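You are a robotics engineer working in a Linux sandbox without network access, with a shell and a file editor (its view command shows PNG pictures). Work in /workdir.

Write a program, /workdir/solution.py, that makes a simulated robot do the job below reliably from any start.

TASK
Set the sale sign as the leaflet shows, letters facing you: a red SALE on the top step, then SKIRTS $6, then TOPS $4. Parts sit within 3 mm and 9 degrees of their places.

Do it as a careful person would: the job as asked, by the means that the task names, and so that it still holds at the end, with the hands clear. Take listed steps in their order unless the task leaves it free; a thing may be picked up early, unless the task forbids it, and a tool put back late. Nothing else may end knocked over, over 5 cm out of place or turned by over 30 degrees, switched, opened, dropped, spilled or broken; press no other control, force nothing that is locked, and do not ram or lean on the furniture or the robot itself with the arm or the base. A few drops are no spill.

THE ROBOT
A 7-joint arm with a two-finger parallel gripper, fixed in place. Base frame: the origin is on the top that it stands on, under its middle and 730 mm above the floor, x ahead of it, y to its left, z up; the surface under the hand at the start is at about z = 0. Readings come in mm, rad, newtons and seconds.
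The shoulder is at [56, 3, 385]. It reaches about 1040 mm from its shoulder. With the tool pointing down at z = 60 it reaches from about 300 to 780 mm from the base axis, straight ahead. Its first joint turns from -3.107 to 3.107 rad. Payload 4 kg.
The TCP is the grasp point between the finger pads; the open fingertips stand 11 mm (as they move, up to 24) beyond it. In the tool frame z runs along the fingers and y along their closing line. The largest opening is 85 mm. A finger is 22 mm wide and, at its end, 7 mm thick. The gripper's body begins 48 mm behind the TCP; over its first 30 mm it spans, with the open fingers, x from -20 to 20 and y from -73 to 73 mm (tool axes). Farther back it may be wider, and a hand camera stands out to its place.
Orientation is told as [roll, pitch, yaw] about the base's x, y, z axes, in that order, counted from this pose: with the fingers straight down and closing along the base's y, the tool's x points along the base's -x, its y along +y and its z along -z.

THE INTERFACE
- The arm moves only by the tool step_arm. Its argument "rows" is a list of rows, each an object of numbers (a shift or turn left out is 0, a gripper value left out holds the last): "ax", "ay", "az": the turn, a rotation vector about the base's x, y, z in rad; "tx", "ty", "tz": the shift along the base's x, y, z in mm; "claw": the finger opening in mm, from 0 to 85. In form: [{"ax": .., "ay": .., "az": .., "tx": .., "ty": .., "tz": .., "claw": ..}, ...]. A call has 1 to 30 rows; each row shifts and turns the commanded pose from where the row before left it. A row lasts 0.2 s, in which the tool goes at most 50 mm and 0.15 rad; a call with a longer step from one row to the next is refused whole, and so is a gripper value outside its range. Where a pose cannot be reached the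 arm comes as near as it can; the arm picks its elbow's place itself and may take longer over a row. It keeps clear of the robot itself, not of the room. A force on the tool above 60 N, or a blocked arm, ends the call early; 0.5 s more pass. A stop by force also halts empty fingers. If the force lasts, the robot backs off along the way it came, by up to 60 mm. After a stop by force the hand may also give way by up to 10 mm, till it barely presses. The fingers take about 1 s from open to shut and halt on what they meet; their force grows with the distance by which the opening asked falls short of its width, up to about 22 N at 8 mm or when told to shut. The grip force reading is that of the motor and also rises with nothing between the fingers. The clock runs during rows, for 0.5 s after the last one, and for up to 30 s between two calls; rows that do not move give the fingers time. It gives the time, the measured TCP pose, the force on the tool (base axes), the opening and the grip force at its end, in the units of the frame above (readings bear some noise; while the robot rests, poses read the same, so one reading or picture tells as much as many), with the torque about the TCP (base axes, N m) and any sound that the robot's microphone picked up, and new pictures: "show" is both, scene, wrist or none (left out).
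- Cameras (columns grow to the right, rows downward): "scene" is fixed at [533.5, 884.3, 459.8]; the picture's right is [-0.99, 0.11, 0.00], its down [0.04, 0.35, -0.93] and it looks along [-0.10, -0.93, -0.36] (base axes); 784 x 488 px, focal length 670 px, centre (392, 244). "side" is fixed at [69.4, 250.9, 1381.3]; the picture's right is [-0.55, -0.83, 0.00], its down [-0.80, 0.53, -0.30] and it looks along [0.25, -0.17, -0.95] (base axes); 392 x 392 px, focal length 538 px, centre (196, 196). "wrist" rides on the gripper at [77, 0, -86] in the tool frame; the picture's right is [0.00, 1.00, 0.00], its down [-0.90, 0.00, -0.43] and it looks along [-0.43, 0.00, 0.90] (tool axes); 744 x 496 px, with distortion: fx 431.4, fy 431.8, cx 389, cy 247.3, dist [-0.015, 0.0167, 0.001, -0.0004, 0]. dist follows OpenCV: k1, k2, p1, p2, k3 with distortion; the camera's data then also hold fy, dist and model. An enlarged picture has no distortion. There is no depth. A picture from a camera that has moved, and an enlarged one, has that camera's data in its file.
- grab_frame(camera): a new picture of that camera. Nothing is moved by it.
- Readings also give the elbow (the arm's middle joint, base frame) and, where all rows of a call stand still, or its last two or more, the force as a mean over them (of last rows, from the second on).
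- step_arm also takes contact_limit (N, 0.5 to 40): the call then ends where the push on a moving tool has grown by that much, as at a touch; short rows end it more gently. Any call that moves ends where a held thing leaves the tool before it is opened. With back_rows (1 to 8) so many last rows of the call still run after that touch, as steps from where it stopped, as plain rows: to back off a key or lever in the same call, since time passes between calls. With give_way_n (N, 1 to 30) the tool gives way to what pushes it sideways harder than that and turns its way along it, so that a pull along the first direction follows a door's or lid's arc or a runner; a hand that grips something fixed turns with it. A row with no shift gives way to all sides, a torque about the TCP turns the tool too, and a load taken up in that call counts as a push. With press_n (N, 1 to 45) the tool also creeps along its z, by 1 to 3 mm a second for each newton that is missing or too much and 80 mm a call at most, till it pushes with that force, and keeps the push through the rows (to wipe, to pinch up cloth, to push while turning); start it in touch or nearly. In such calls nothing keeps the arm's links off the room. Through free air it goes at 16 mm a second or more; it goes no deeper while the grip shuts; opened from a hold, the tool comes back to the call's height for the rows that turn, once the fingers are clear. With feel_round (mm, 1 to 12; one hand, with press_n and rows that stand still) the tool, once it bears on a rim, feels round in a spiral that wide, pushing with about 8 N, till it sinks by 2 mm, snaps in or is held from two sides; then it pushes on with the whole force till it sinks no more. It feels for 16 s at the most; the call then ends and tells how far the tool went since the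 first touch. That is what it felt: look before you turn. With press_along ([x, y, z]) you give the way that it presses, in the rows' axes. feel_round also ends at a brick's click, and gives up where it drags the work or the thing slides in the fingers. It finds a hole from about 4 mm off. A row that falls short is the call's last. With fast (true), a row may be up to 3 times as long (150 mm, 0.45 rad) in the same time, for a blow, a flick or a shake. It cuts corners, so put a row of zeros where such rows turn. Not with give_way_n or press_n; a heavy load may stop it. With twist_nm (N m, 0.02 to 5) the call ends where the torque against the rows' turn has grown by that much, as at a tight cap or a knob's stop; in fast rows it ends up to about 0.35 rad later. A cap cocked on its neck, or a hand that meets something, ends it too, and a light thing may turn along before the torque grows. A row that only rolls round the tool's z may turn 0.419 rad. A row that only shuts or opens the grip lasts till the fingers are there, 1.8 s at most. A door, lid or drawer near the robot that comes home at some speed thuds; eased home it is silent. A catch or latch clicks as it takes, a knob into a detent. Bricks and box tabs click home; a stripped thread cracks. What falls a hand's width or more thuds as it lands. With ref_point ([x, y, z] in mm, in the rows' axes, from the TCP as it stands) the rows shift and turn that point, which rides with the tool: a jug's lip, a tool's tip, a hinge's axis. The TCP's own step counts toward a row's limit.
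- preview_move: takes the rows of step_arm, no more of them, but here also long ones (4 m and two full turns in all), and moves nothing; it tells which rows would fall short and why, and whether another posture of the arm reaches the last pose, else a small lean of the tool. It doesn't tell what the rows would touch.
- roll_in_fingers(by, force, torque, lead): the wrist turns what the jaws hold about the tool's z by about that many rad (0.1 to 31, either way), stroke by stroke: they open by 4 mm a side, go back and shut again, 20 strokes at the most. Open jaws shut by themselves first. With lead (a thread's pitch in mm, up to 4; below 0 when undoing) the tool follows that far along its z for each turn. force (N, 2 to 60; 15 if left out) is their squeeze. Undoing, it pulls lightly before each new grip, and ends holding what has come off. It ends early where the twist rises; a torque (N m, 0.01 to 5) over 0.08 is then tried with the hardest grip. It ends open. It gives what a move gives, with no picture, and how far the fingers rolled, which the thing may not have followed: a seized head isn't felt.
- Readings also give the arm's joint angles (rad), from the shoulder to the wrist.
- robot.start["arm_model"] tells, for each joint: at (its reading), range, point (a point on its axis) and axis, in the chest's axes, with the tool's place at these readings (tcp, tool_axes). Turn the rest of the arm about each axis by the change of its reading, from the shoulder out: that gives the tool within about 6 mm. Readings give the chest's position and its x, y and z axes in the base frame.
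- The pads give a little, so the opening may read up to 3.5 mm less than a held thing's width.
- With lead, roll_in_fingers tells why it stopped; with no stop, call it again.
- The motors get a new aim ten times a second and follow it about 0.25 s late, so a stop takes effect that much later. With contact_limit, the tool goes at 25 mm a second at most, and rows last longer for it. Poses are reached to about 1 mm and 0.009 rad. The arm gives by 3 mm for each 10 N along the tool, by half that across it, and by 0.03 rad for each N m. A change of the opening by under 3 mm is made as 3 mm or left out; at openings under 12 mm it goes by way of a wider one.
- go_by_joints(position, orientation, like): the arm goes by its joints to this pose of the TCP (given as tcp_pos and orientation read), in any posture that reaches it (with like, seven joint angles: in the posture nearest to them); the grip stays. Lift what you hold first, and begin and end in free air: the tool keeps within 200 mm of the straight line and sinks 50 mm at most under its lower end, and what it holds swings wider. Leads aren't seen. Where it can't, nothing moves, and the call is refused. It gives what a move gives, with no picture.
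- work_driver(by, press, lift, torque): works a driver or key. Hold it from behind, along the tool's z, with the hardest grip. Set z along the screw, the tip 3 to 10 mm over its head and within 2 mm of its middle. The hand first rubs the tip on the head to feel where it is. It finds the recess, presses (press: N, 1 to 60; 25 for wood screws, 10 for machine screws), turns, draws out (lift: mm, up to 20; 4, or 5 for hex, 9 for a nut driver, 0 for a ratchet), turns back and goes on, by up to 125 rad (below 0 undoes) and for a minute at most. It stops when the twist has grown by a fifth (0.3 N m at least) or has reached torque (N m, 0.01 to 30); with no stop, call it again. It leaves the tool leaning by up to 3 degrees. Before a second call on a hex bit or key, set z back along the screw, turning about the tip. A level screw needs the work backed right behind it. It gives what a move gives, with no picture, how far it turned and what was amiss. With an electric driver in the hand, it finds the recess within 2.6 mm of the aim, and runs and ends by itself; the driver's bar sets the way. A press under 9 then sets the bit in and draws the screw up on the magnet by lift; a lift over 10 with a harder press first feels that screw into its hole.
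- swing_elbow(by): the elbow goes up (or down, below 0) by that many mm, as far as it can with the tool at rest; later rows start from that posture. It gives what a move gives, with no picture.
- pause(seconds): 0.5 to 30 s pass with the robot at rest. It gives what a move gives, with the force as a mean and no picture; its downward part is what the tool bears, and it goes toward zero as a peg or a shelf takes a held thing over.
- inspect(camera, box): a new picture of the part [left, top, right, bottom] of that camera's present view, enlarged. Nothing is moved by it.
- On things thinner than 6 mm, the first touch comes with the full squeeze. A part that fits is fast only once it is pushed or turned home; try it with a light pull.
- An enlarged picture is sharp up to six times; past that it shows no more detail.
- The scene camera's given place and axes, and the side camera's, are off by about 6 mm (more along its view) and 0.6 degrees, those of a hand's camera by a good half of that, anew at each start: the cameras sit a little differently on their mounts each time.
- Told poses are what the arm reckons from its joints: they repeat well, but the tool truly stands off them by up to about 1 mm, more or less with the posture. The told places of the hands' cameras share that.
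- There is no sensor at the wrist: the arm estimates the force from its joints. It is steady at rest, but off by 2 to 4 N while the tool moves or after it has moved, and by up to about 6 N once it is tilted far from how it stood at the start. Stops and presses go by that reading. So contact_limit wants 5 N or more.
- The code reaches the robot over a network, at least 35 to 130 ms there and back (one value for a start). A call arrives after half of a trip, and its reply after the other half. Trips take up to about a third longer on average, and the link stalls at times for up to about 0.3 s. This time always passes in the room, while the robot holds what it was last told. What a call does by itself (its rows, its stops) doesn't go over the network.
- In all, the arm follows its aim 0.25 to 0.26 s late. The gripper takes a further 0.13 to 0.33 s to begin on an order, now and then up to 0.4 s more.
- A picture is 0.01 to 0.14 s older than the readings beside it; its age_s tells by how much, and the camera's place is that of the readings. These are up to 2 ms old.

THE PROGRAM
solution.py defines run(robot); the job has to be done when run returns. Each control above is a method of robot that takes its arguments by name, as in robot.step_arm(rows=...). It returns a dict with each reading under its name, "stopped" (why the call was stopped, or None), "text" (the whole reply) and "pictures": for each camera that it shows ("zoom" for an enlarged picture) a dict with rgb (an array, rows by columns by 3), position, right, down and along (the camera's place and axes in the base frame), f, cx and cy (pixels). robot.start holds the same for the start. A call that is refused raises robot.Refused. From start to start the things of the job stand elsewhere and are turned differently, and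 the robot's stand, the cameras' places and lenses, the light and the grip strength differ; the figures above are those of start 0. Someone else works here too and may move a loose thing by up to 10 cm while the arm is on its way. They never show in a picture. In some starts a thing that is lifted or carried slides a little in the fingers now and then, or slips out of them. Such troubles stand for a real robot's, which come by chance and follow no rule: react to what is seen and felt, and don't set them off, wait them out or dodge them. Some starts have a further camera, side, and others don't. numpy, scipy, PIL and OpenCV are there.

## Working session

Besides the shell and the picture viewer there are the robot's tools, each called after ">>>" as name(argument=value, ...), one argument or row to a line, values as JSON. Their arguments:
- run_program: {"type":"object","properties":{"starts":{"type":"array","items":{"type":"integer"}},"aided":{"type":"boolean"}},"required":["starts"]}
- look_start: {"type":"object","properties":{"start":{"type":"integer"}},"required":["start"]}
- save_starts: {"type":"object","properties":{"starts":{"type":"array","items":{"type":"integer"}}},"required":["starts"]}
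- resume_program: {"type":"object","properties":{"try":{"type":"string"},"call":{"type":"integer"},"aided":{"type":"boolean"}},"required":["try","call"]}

Start 0 reads:
time: 0.0
tcp_pos: [372.8, -8.2, 280.5]
orientation: [-0.002, -0.002, 0.002]
wrist_force: [0.0, 0.0, 0.0]
wrist_torque: [0.0, 0.0, 0.0]
grip_width: 85.3
gripper_force: 0.0
joint angles: [-2.173, -0.749, -1.468, 2.086, -0.791, 1.264, -2.103]
elbow: [216.1, 246.0, 688.9]
chest position: [0.1, -0.2, 384.9]
chest axes: [[1.0, 0.0, 0.0], [0.0, 1.0, 0.0], [0.0, 0.0, 1.0]]
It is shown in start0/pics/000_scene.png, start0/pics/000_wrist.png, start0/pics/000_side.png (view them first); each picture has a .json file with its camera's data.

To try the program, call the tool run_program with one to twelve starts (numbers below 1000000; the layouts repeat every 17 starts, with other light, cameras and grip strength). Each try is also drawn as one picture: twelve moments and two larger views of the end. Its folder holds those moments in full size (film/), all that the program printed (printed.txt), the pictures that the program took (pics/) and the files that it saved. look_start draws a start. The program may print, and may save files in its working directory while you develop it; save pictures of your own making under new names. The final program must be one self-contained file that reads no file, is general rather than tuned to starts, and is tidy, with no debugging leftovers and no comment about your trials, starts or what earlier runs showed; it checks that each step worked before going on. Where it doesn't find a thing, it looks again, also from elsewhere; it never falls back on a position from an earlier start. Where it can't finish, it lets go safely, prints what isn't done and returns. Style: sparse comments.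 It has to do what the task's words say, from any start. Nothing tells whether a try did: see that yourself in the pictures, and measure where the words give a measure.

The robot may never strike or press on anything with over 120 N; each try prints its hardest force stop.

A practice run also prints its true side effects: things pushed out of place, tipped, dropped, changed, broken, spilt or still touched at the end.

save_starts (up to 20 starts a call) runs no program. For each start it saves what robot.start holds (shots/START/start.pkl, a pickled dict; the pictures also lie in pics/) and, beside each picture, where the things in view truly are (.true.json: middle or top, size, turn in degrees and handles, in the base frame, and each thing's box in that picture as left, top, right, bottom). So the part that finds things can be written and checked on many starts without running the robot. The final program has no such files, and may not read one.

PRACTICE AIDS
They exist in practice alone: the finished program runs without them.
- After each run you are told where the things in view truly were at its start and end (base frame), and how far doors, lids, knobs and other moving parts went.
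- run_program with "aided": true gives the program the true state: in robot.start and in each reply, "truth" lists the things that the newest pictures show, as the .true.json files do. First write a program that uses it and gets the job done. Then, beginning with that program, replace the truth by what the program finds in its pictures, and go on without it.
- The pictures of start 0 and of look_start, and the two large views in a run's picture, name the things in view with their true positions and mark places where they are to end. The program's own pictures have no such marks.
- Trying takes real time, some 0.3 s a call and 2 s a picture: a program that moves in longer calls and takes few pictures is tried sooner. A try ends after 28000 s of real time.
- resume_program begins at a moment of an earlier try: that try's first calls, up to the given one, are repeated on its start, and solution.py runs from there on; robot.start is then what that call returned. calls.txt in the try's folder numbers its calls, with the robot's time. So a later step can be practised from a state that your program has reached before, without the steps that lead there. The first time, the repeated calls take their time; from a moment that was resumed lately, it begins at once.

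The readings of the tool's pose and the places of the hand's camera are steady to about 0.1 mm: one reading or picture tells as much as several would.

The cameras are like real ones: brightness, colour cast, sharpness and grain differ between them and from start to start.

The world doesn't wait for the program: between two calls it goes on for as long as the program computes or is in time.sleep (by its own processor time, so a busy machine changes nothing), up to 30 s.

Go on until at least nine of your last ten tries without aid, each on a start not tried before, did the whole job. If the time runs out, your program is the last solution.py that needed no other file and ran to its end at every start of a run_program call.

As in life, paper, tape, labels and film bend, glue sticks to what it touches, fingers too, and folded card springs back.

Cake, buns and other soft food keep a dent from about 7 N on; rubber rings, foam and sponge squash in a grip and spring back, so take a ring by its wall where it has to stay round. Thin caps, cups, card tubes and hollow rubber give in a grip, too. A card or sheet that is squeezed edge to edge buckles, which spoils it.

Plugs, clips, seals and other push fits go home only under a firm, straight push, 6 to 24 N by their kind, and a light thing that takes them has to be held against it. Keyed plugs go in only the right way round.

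```bash
cd /workdir; ls -laR . | head -50; cat start0/pics/*.json
```

```text
.:
total 16
drwxr-xr-x  4 agent agent 4096 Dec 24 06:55 .
drwxr-xr-x 22 root  root  4096 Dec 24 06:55 ..
drwxr-xr-x  2 agent agent 4096 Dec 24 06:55 pics
drwxr-xr-x  3 agent agent 4096 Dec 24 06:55 start0

./pics:
total 8
drwxr-xr-x 2 agent agent 4096 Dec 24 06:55 .
drwxr-xr-x 4 agent agent 4096 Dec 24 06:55 ..

./start0:
total 12
drwxr-xr-x 3 agent agent 4096 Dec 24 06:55 .
drwxr-xr-x 4 agent agent 4096 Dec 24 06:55 ..
drwxr-xr-x 2 agent agent 4096 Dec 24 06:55 pics

./start0/pics:
total 1252
drwxr-xr-x 2 agent agent   4096 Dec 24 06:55 .
drwxr-xr-x 3 agent agent   4096 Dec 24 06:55 ..
-rw-r--r-- 1 agent agent    195 Jan  1  1970 000_scene.json
-rw-r--r-- 1 agent agent 508583 Jan  1  1970 000_scene.png
-rw-r--r-- 1 agent agent    195 Jan  1  1970 000_side.json
-rw-r--r-- 1 agent agent 227092 Jan  1  1970 000_side.png
-rw-r--r-- 1 agent agent    270 Jan  1  1970 000_wrist.json
-rw-r--r-- 1 agent agent 519771 Jan  1  1970 000_wrist.png
{"position": [533.5, 884.3, 459.8], "right": [-0.9942, 0.1076, 0.0], "down": [0.0384, 0.3548, -0.9341], "along": [-0.1005, -0.9287, -0.3569], "f": 670.4, "cx": 392.0, "cy": 244.0, "age_s": 0.103}{"position": [69.4, 250.9, 1381.3], "right": [-0.5511, -0.8344, 0.0], "down": [-0.795, 0.5251, -0.3038], "along": [0.2535, -0.1674, -0.9527], "f": 538.5, "cx": 196.0, "cy": 196.0, "age_s": 0.067}{"position": [296.1, -8.1, 366.5], "right": [-0.0019, 1.0, -0.0019], "down": [0.9018, 0.0025, 0.4323], "along": [0.4323, -0.0009, -0.9018], "f": 431.4, "cx": 389.0, "cy": 247.3, "fy": 431.8, "dist": [-0.015, 0.0167, 0.001, -0.0004, 0], "model": "radial", "age_s": 0.036}
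```

View /workdir/start0/pics/000_scene.png

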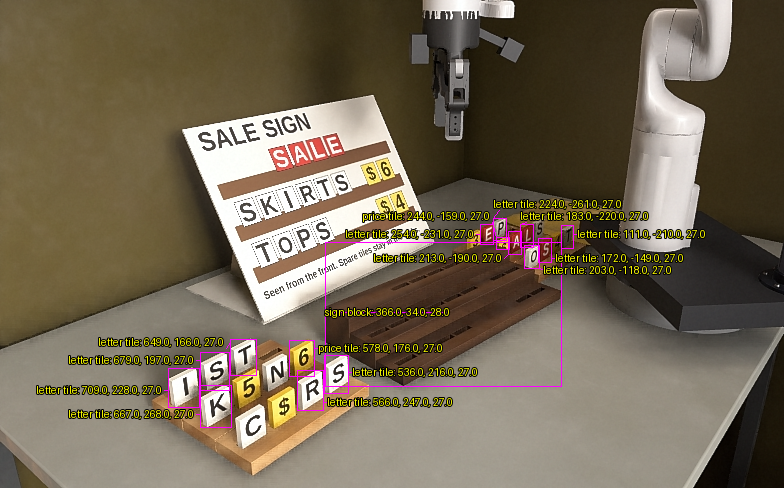

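View /workdir/start0/pics/000_wrist.png

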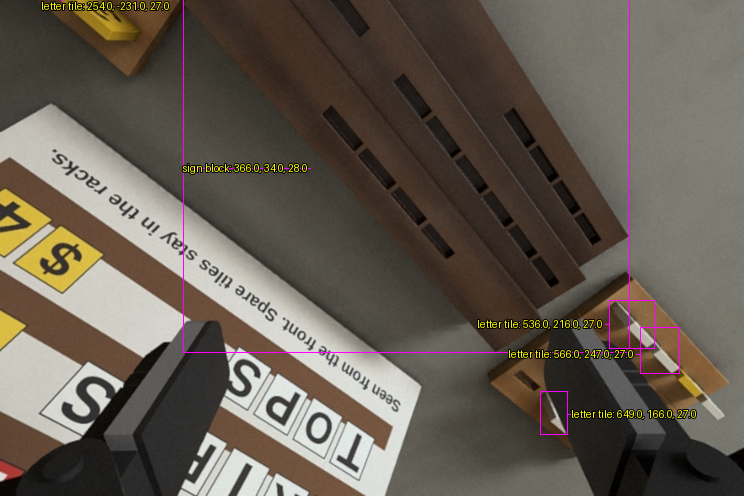

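View /workdir/start0/pics/000_side.png

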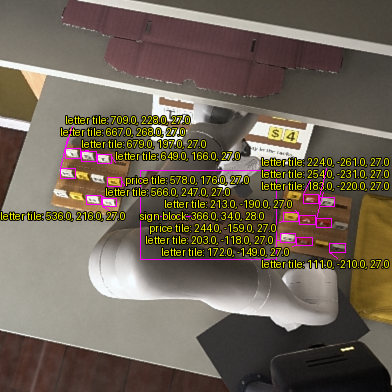

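>>> save_starts(
  starts=[0,1,2,3,4,5,6,7,8,9,10,11,12,13,14,15,16],
)

```text
shots/0: start.pkl, pics/000_scene.true.json, pics/000_wrist.true.json, pics/000_side.true.json
shots/1: start.pkl, pics/000_scene.true.json, pics/000_wrist.true.json, pics/000_side.true.json
shots/2: start.pkl, pics/000_scene.true.json, pics/000_wrist.true.json, pics/000_side.true.json
shots/3: start.pkl, pics/000_scene.true.json, pics/000_wrist.true.json, pics/000_side.true.json
shots/4: start.pkl, pics/000_scene.true.json, pics/000_wrist.true.json, pics/000_side.true.json
shots/5: start.pkl, pics/000_scene.true.json, pics/000_wrist.true.json, pics/000_side.true.json
shots/6: start.pkl, pics/000_scene.true.json, pics/000_wrist.true.json, pics/000_side.true.json
shots/7: start.pkl, pics/000_scene.true.json, pics/000_wrist.true.json, pics/000_side.true.json
shots/8: start.pkl, pics/000_scene.true.json, pics/000_wrist.true.json, pics/000_side.true.json
shots/9: start.pkl, pics/000_scene.true.json, pics/000_wrist.true.json, pics/000_side.true.json
shots/10: start.pkl, pics/000_scene.true.json, pics/000_wrist.true.json, pics/000_side.true.json
shots/11: start.pkl, pics/000_scene.true.json, pics/000_wrist.true.json, pics/000_side.true.json
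shots/12: start.pkl, pics/000_scene.true.json, pics/000_wrist.true.json, pics/000_side.true.json
shots/13: start.pkl, pics/000_scene.true.json, pics/000_wrist.true.json, pics/000_side.true.json
shots/14: start.pkl, pics/000_scene.true.json, pics/000_wrist.true.json, pics/000_side.true.json
shots/15: start.pkl, pics/000_scene.true.json, pics/000_wrist.true.json, pics/000_side.true.json
shots/16: start.pkl, pics/000_scene.true.json, pics/000_wrist.true.json, pics/000_side.true.json
```

```bash
cd /workdir; ls shots/0 shots/0/pics; cat shots/0/pics/000_scene.true.json; echo; python3 -c "
import pickle
s=pickle.load(open('shots/0/start.pkl','rb'))
for k,v in s.items():
    if k=='pictures':
        for c,p in v.items(): print(c,{a:(b if a!='rgb' else b.shape) for a,b in p.items()})
    else: print(k,v)
"
```

```text
shots/0:
pics
start.pkl

shots/0/pics:
000_scene.json
000_scene.png
000_scene.true.json
000_side.json
000_side.png
000_side.true.json
000_wrist.json
000_wrist.png
000_wrist.true.json
{"time_s": 0.0, "things": [{"name": "sign block", "centre": [366.0, 34.0, 28.0], "size": [350.0, 150.0, 56.0], "yaw": -141.0, "tilt": 0, "foot_top_z": [0.0, 56.0], "box": [325, 242, 561, 386]}, {"name": "letter tile", "centre": [172.0, -149.0, 27.0], "size": [32.0, 8.0, 44.0], "yaw": -135.0, "tilt": 0, "foot_top_z": [5.0, 49.0], "box": [538, 238, 551, 262]}, {"name": "letter tile", "centre": [213.0, -190.0, 27.0], "size": [32.0, 8.0, 44.0], "yaw": -135.0, "tilt": 0, "foot_top_z": [5.0, 49.0], "box": [508, 231, 521, 254]}, {"name": "letter tile", "centre": [183.0, -220.0, 27.0], "size": [32.0, 8.0, 44.0], "yaw": -135.0, "tilt": 0, "foot_top_z": [5.0, 49.0], "box": [520, 224, 533, 247]}, {"name": "letter tile", "centre": [254.0, -231.0, 27.0], "size": [32.0, 8.0, 44.0], "yaw": -135.0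, "tilt": 0, "foot_top_z": [5.0, 49.0], "box": [480, 224, 493, 244]}, {"name": "letter tile", "centre": [679.0, 197.0, 27.0], "size": [32.0, 8.0, 44.0], "yaw": -134.0, "tilt": 0, "foot_top_z": [5.0, 49.0], "box": [200, 352, 229, 390]}, {"name": "letter tile", "centre": [667.0, 268.0, 27.0], "size": [32.0, 8.0, 44.0], "yaw": -134.0, "tilt": 0, "foot_top_z": [5.0, 49.0], "box": [200, 385, 231, 427]}, {"name": "letter tile", "centre": [709.0, 228.0, 27.0], "size": [32.0, 8.0, 44.0], "yaw": -134.0, "tilt": 0, "foot_top_z": [5.0, 49.0], "box": [168, 368, 199, 407]}, {"name": "letter tile", "centre": [566.0, 247.0, 27.0], "size": [32.0, 8.0, 44.0], "yaw": -134.0, "tilt": 0, "foot_top_z": [5.0, 49.0], "box": [297, 370, 323, 410]}, {"name": "letter tile", "centre": [111.0, -210.0, 27.0], "size": [32.0, 8.0, 44.0], "yaw": -135.0, "tilt": 0, "foot_top_z": [5.0, 49.0], "box": [561, 225, 573, 248]}, {"name": "letter tile", "centre": [536.0, 216.0, 27.0], "size": [32.0, 8.0, 44.0], "yaw": -134.0, "tilt": 0, "foot_top_z": [5.0, 49.0], "box": [324, 355, 348, 393]}, {"name": "price tile", "centre": [244.0, -159.0, 27.0], "size": [32.0, 8.0, 44.0], "yaw": -135.0, "tilt": 0, "foot_top_z": [5.0, 49.0], "box": [496, 237, 509, 249]}, {"name": "price tile", "centre": [578.0, 176.0, 27.0], "size": [32.0, 8.0, 44.0], "yaw": -134.0, "tilt": 0, "foot_top_z": [5.0, 49.0], "box": [289, 340, 314, 376]}, {"name": "letter tile", "centre": [649.0, 166.0, 27.0], "size": [32.0, 8.0, 44.0], "yaw": -134.0, "tilt": 0, "foot_top_z": [5.0, 49.0], "box": [230, 339, 256, 375]}, {"name": "letter tile", "centre": [203.0, -118.0, 27.0], "size": [32.0, 8.0, 44.0], "yaw": -135.0, "tilt": 0, "foot_top_z": [5.0, 49.0], "box": [524, 245, 539, 268]}, {"name": "letter tile", "centre": [224.0, -261.0, 27.0], "size": [32.0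, 8.0, 44.0], "yaw": -135.0, "tilt": 0, "foot_top_z": [5.0, 49.0], "box": [493, 218, 506, 240]}]}
stopped None
text time: 0.0
tcp_pos: [372.8, -8.2, 280.5]
orientation: [-0.002, -0.002, 0.002]
wrist_force: [0.0, 0.0, 0.0]
wrist_torque: [0.0, 0.0, 0.0]
grip_width: 85.3
gripper_force: 0.0
joint angles: [-2.173, -0.749, -1.468, 2.086, -0.791, 1.264, -2.103]
elbow: [216.1, 246.0, 688.9]
chest position: [0.1, -0.2, 384.9]
chest axes: [[1.0, 0.0, 0.0], [0.0, 1.0, 0.0], [0.0, 0.0, 1.0]]
time 0.0
tcp_pos [372.8, -8.2, 280.5]
orientation [-0.002, -0.002, 0.002]
wrist_force [0.0, 0.0, 0.0]
wrist_torque [0.0, 0.0, 0.0]
grip_width 85.3
gripper_force 0.0
joint angles [-2.173, -0.749, -1.468, 2.086, -0.791, 1.264, -2.103]
elbow [216.1, 246.0, 688.9]
chest position [0.1, -0.2, 384.9]
chest axes [[1.0, 0.0, 0.0], [0.0, 1.0, 0.0], [0.0, 0.0, 1.0]]
scene {'position': array([533.5, 884.3, 459.8]), 'right': array([-0.9942,  0.1076,  0.    ]), 'down': array([ 0.0384,  0.3548, -0.9341]), 'along': array([-0.1005, -0.9287, -0.3569]), 'f': 670.4, 'cx': 392.0, 'cy': 244.0, 'age_s': 0.103, 'rgb': (488, 784, 3)}
wrist {'position': array([296.1,  -8.1, 366.5]), 'right': array([-0.0019,  1.    , -0.0019]), 'down': array([0.9018, 0.0025, 0.4323]), 'along': array([ 4.323e-01, -9.000e-04, -9.018e-01]), 'f': 431.4, 'cx': 389.0, 'cy': 247.3, 'fy': 431.8, 'dist': array([-0.015 ,  0.0167,  0.001 , -0.0004,  0.    ]), 'model': 'radial', 'age_s': 0.036, 'rgb': (496, 744, 3)}
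side {'position': array([  69.4,  250.9, 1381.3]), 'right': array([-0.5511, -0.8344,  0.    ]), 'down': array([-0.795 ,  0.5251, -0.3038]), 'along': array([ 0.2535, -0.1674, -0.9527]), 'f': 538.5, 'cx': 196.0, 'cy': 196.0, 'age_s': 0.067, 'rgb': (392, 392, 3)}
arm_model {'at': [-2.17276, -0.74944, -1.46817, 2.08584, -0.79116, 1.26449, -2.10382], 'range': [[-3.05433, 3.05433], [-2.19911, 2.19911], [-3.05433, 3.05433], [0.03491, 2.53073], [-3.05433, 3.05433], [-2.04204, 2.04204], [-3.05433, 3.05433]], 'point': [[60.0, 0.0, -128.3], [55.6, 3.0, 0.0], [131.5, 124.8, 154.0], [215.8, 246.4, 303.7], [320.4, 78.8, 236.9], [372.0, -8.1, 205.1], [372.5, -8.1, 37.7]], 'axis': [[0.0, 0.0, 1.0], [0.8242, -0.5663, 0.0], [-0.3858, -0.5615, -0.732], [0.4969, 0.5421, -0.6777], [-0.4864, 0.8207, 0.2998], [0.8604, 0.5096, 0.0011], [-0.0019, 0.001, 1.0]], 'slides': [False, False, False, False, False, False, False], 'tcp': [372.8, -8.3, -104.4], 'tool_axes': [[-1.0, -0.0017, -0.0019], [-0.0017, 1.0, -0.001], [0.0019, -0.001, -1.0]]}
```

```bash
cd /workdir; python3 -c "
import pickle, numpy as np, cv2
ims=[];ws=[]
for i in range(17):
    s=pickle.load(open(f'shots/{i}/start.pkl','rb'))
    p=s['pictures']
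    print(i,s['tcp_pos'],s['orientation'],[(c,p[c]['rgb'].shape,np.round(p[c]['position']).tolist(),round(p[c]['f'])) for c in p])
    ims.append(cv2.resize(p['scene']['rgb'],(784,488)))
    ws.append(cv2.resize(p['wrist']['rgb'],(744,496)))
import os; os.makedirs('v',exist_ok=True)
for n,L in (('scene',ims),('wrist',ws)):
  L=L+[L[0]*0]
  for k in range(3):
    a=L[6*k:6*k+6]
    cv2.imwrite(f'v/{n}{k}.png',np.vstack([np.hstack(a[0:2]),np.hstack(a[2:4]),np.hstack(a[4:6])])[:,:,::-1])
"
```

```text
0 [372.8, -8.2, 280.5] [-0.002, -0.002, 0.002] [('scene', (488, 784, 3), [534.0, 884.0, 460.0], 670), ('wrist', (496, 744, 3), [296.0, -8.0, 366.0], 431), ('side', (392, 392, 3), [69.0, 251.0, 1381.0], 538)]
1 [355.8, 303.9, 330.4] [0.002, -0.002, 0.0] [('scene', (488, 784, 3), [731.0, 772.0, 535.0], 641), ('wrist', (496, 744, 3), [279.0, 303.0, 417.0], 431), ('side', (392, 392, 3), [293.0, 170.0, 1063.0], 420)]
2 [353.1, 101.5, 279.7] [0.0, 0.002, 0.0] [('scene', (488, 784, 3), [52.0, 996.0, 359.0], 662), ('wrist', (496, 744, 3), [276.0, 102.0, 366.0], 431), ('side', (392, 392, 3), [130.0, 470.0, 1380.0], 538)]
3 [424.2, -178.5, 233.5] [-0.002, -0.002, 0.0] [('scene', (488, 784, 3), [551.0, 715.0, 455.0], 670), ('wrist', (496, 744, 3), [347.0, -178.0, 320.0], 431), ('side', (392, 392, 3), [34.0, 155.0, 1003.0], 411)]
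4 [217.3, -307.4, 233.0] [0.0, 0.0, -0.002] [('scene', (488, 784, 3), [434.0, 786.0, 550.0], 670), ('wrist', (496, 744, 3), [140.0, -307.0, 319.0], 431), ('side', (392, 392, 3), [198.0, 279.0, 1008.0], 403)]
5 [199.3, 376.3, 318.7] [0.002, -0.002, 0.0] [('scene', (488, 784, 3), [-101.0, 888.0, 487.0], 670), ('wrist', (496, 744, 3), [122.0, 376.0, 405.0], 431), ('side', (392, 392, 3), [137.0, -96.0, 1032.0], 468)]
6 [376.2, -1.5, 275.1] [0.0, 0.0, 0.002] [('scene', (488, 784, 3), [-358.0, 1122.0, 626.0], 670), ('wrist', (496, 744, 3), [299.0, -2.0, 361.0], 431), ('side', (392, 392, 3), [-1.0, 138.0, 1401.0], 538)]
7 [374.1, 43.3, 298.5] [-0.004, -0.002, 0.004] [('scene', (488, 784, 3), [440.0, 782.0, 423.0], 670), ('wrist', (496, 744, 3), [298.0, 44.0, 385.0], 431), ('side', (392, 392, 3), [207.0, 214.0, 1017.0], 430)]
8 [195.0, -321.7, 233.0] [0.0, 0.0, 0.0] [('scene', (488, 784, 3), [612.0, 1014.0, 659.0], 670), ('wrist', (496, 744, 3), [118.0, -322.0, 319.0], 431), ('side', (392, 392, 3), [116.0, 47.0, 1051.0], 386)]
9 [334.9, 169.7, 271.1] [0.0, 0.0, -0.002] [('scene', (488, 784, 3), [54.0, 963.0, 453.0], 621), ('wrist', (496, 744, 3), [259.0, 170.0, 357.0], 431), ('side', (392, 392, 3), [168.0, 306.0, 1058.0], 373)]
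10 [380.9, -387.2, 233.2] [0.0, 0.0, -0.002] [('scene', (488, 784, 3), [939.0, 1082.0, 477.0], 670), ('wrist', (496, 744, 3), [304.0, -387.0, 319.0], 431), ('side', (392, 392, 3), [192.0, 194.0, 1025.0], 376)]
11 [418.0, 196.0, 261.1] [0.0, 0.0, 0.0] [('scene', (488, 784, 3), [350.0, 814.0, 537.0], 670), ('wrist', (496, 744, 3), [341.0, 196.0, 348.0], 431), ('side', (392, 392, 3), [228.0, 4.0, 1425.0], 538)]
12 [354.5, 98.4, 280.4] [0.0, 0.0, 0.0] [('scene', (488, 784, 3), [-403.0, 1063.0, 648.0], 670), ('wrist', (496, 744, 3), [278.0, 98.0, 367.0], 431), ('side', (392, 392, 3), [106.0, -84.0, 1027.0], 417)]
13 [331.4, -179.0, 275.5] [0.0, -0.002, 0.002] [('scene', (488, 784, 3), [646.0, 789.0, 371.0], 670), ('wrist', (496, 744, 3), [254.0, -179.0, 362.0], 431), ('side', (392, 392, 3), [210.0, 248.0, 1404.0], 538)]
14 [363.7, -97.7, 233.1] [0.0, 0.0, 0.0] [('scene', (488, 784, 3), [-249.0, 837.0, 379.0], 670), ('wrist', (496, 744, 3), [286.0, -98.0, 319.0], 431), ('side', (392, 392, 3), [74.0, 177.0, 1056.0], 421)]
15 [408.8, -357.6, 233.1] [0.002, 0.0, -0.003] [('scene', (488, 784, 3), [560.0, 1048.0, 650.0], 670), ('wrist', (496, 744, 3), [332.0, -358.0, 320.0], 431), ('side', (392, 392, 3), [292.0, 269.0, 1002.0], 402)]
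16 [451.0, 88.8, 233.1] [-0.002, 0.0, 0.0] [('scene', (488, 784, 3), [-213.0, 1180.0, 672.0], 670), ('wrist', (496, 744, 3), [375.0, 89.0, 319.0], 431), ('side', (392, 392, 3), [-140.0, 355.0, 1343.0], 538)]
```

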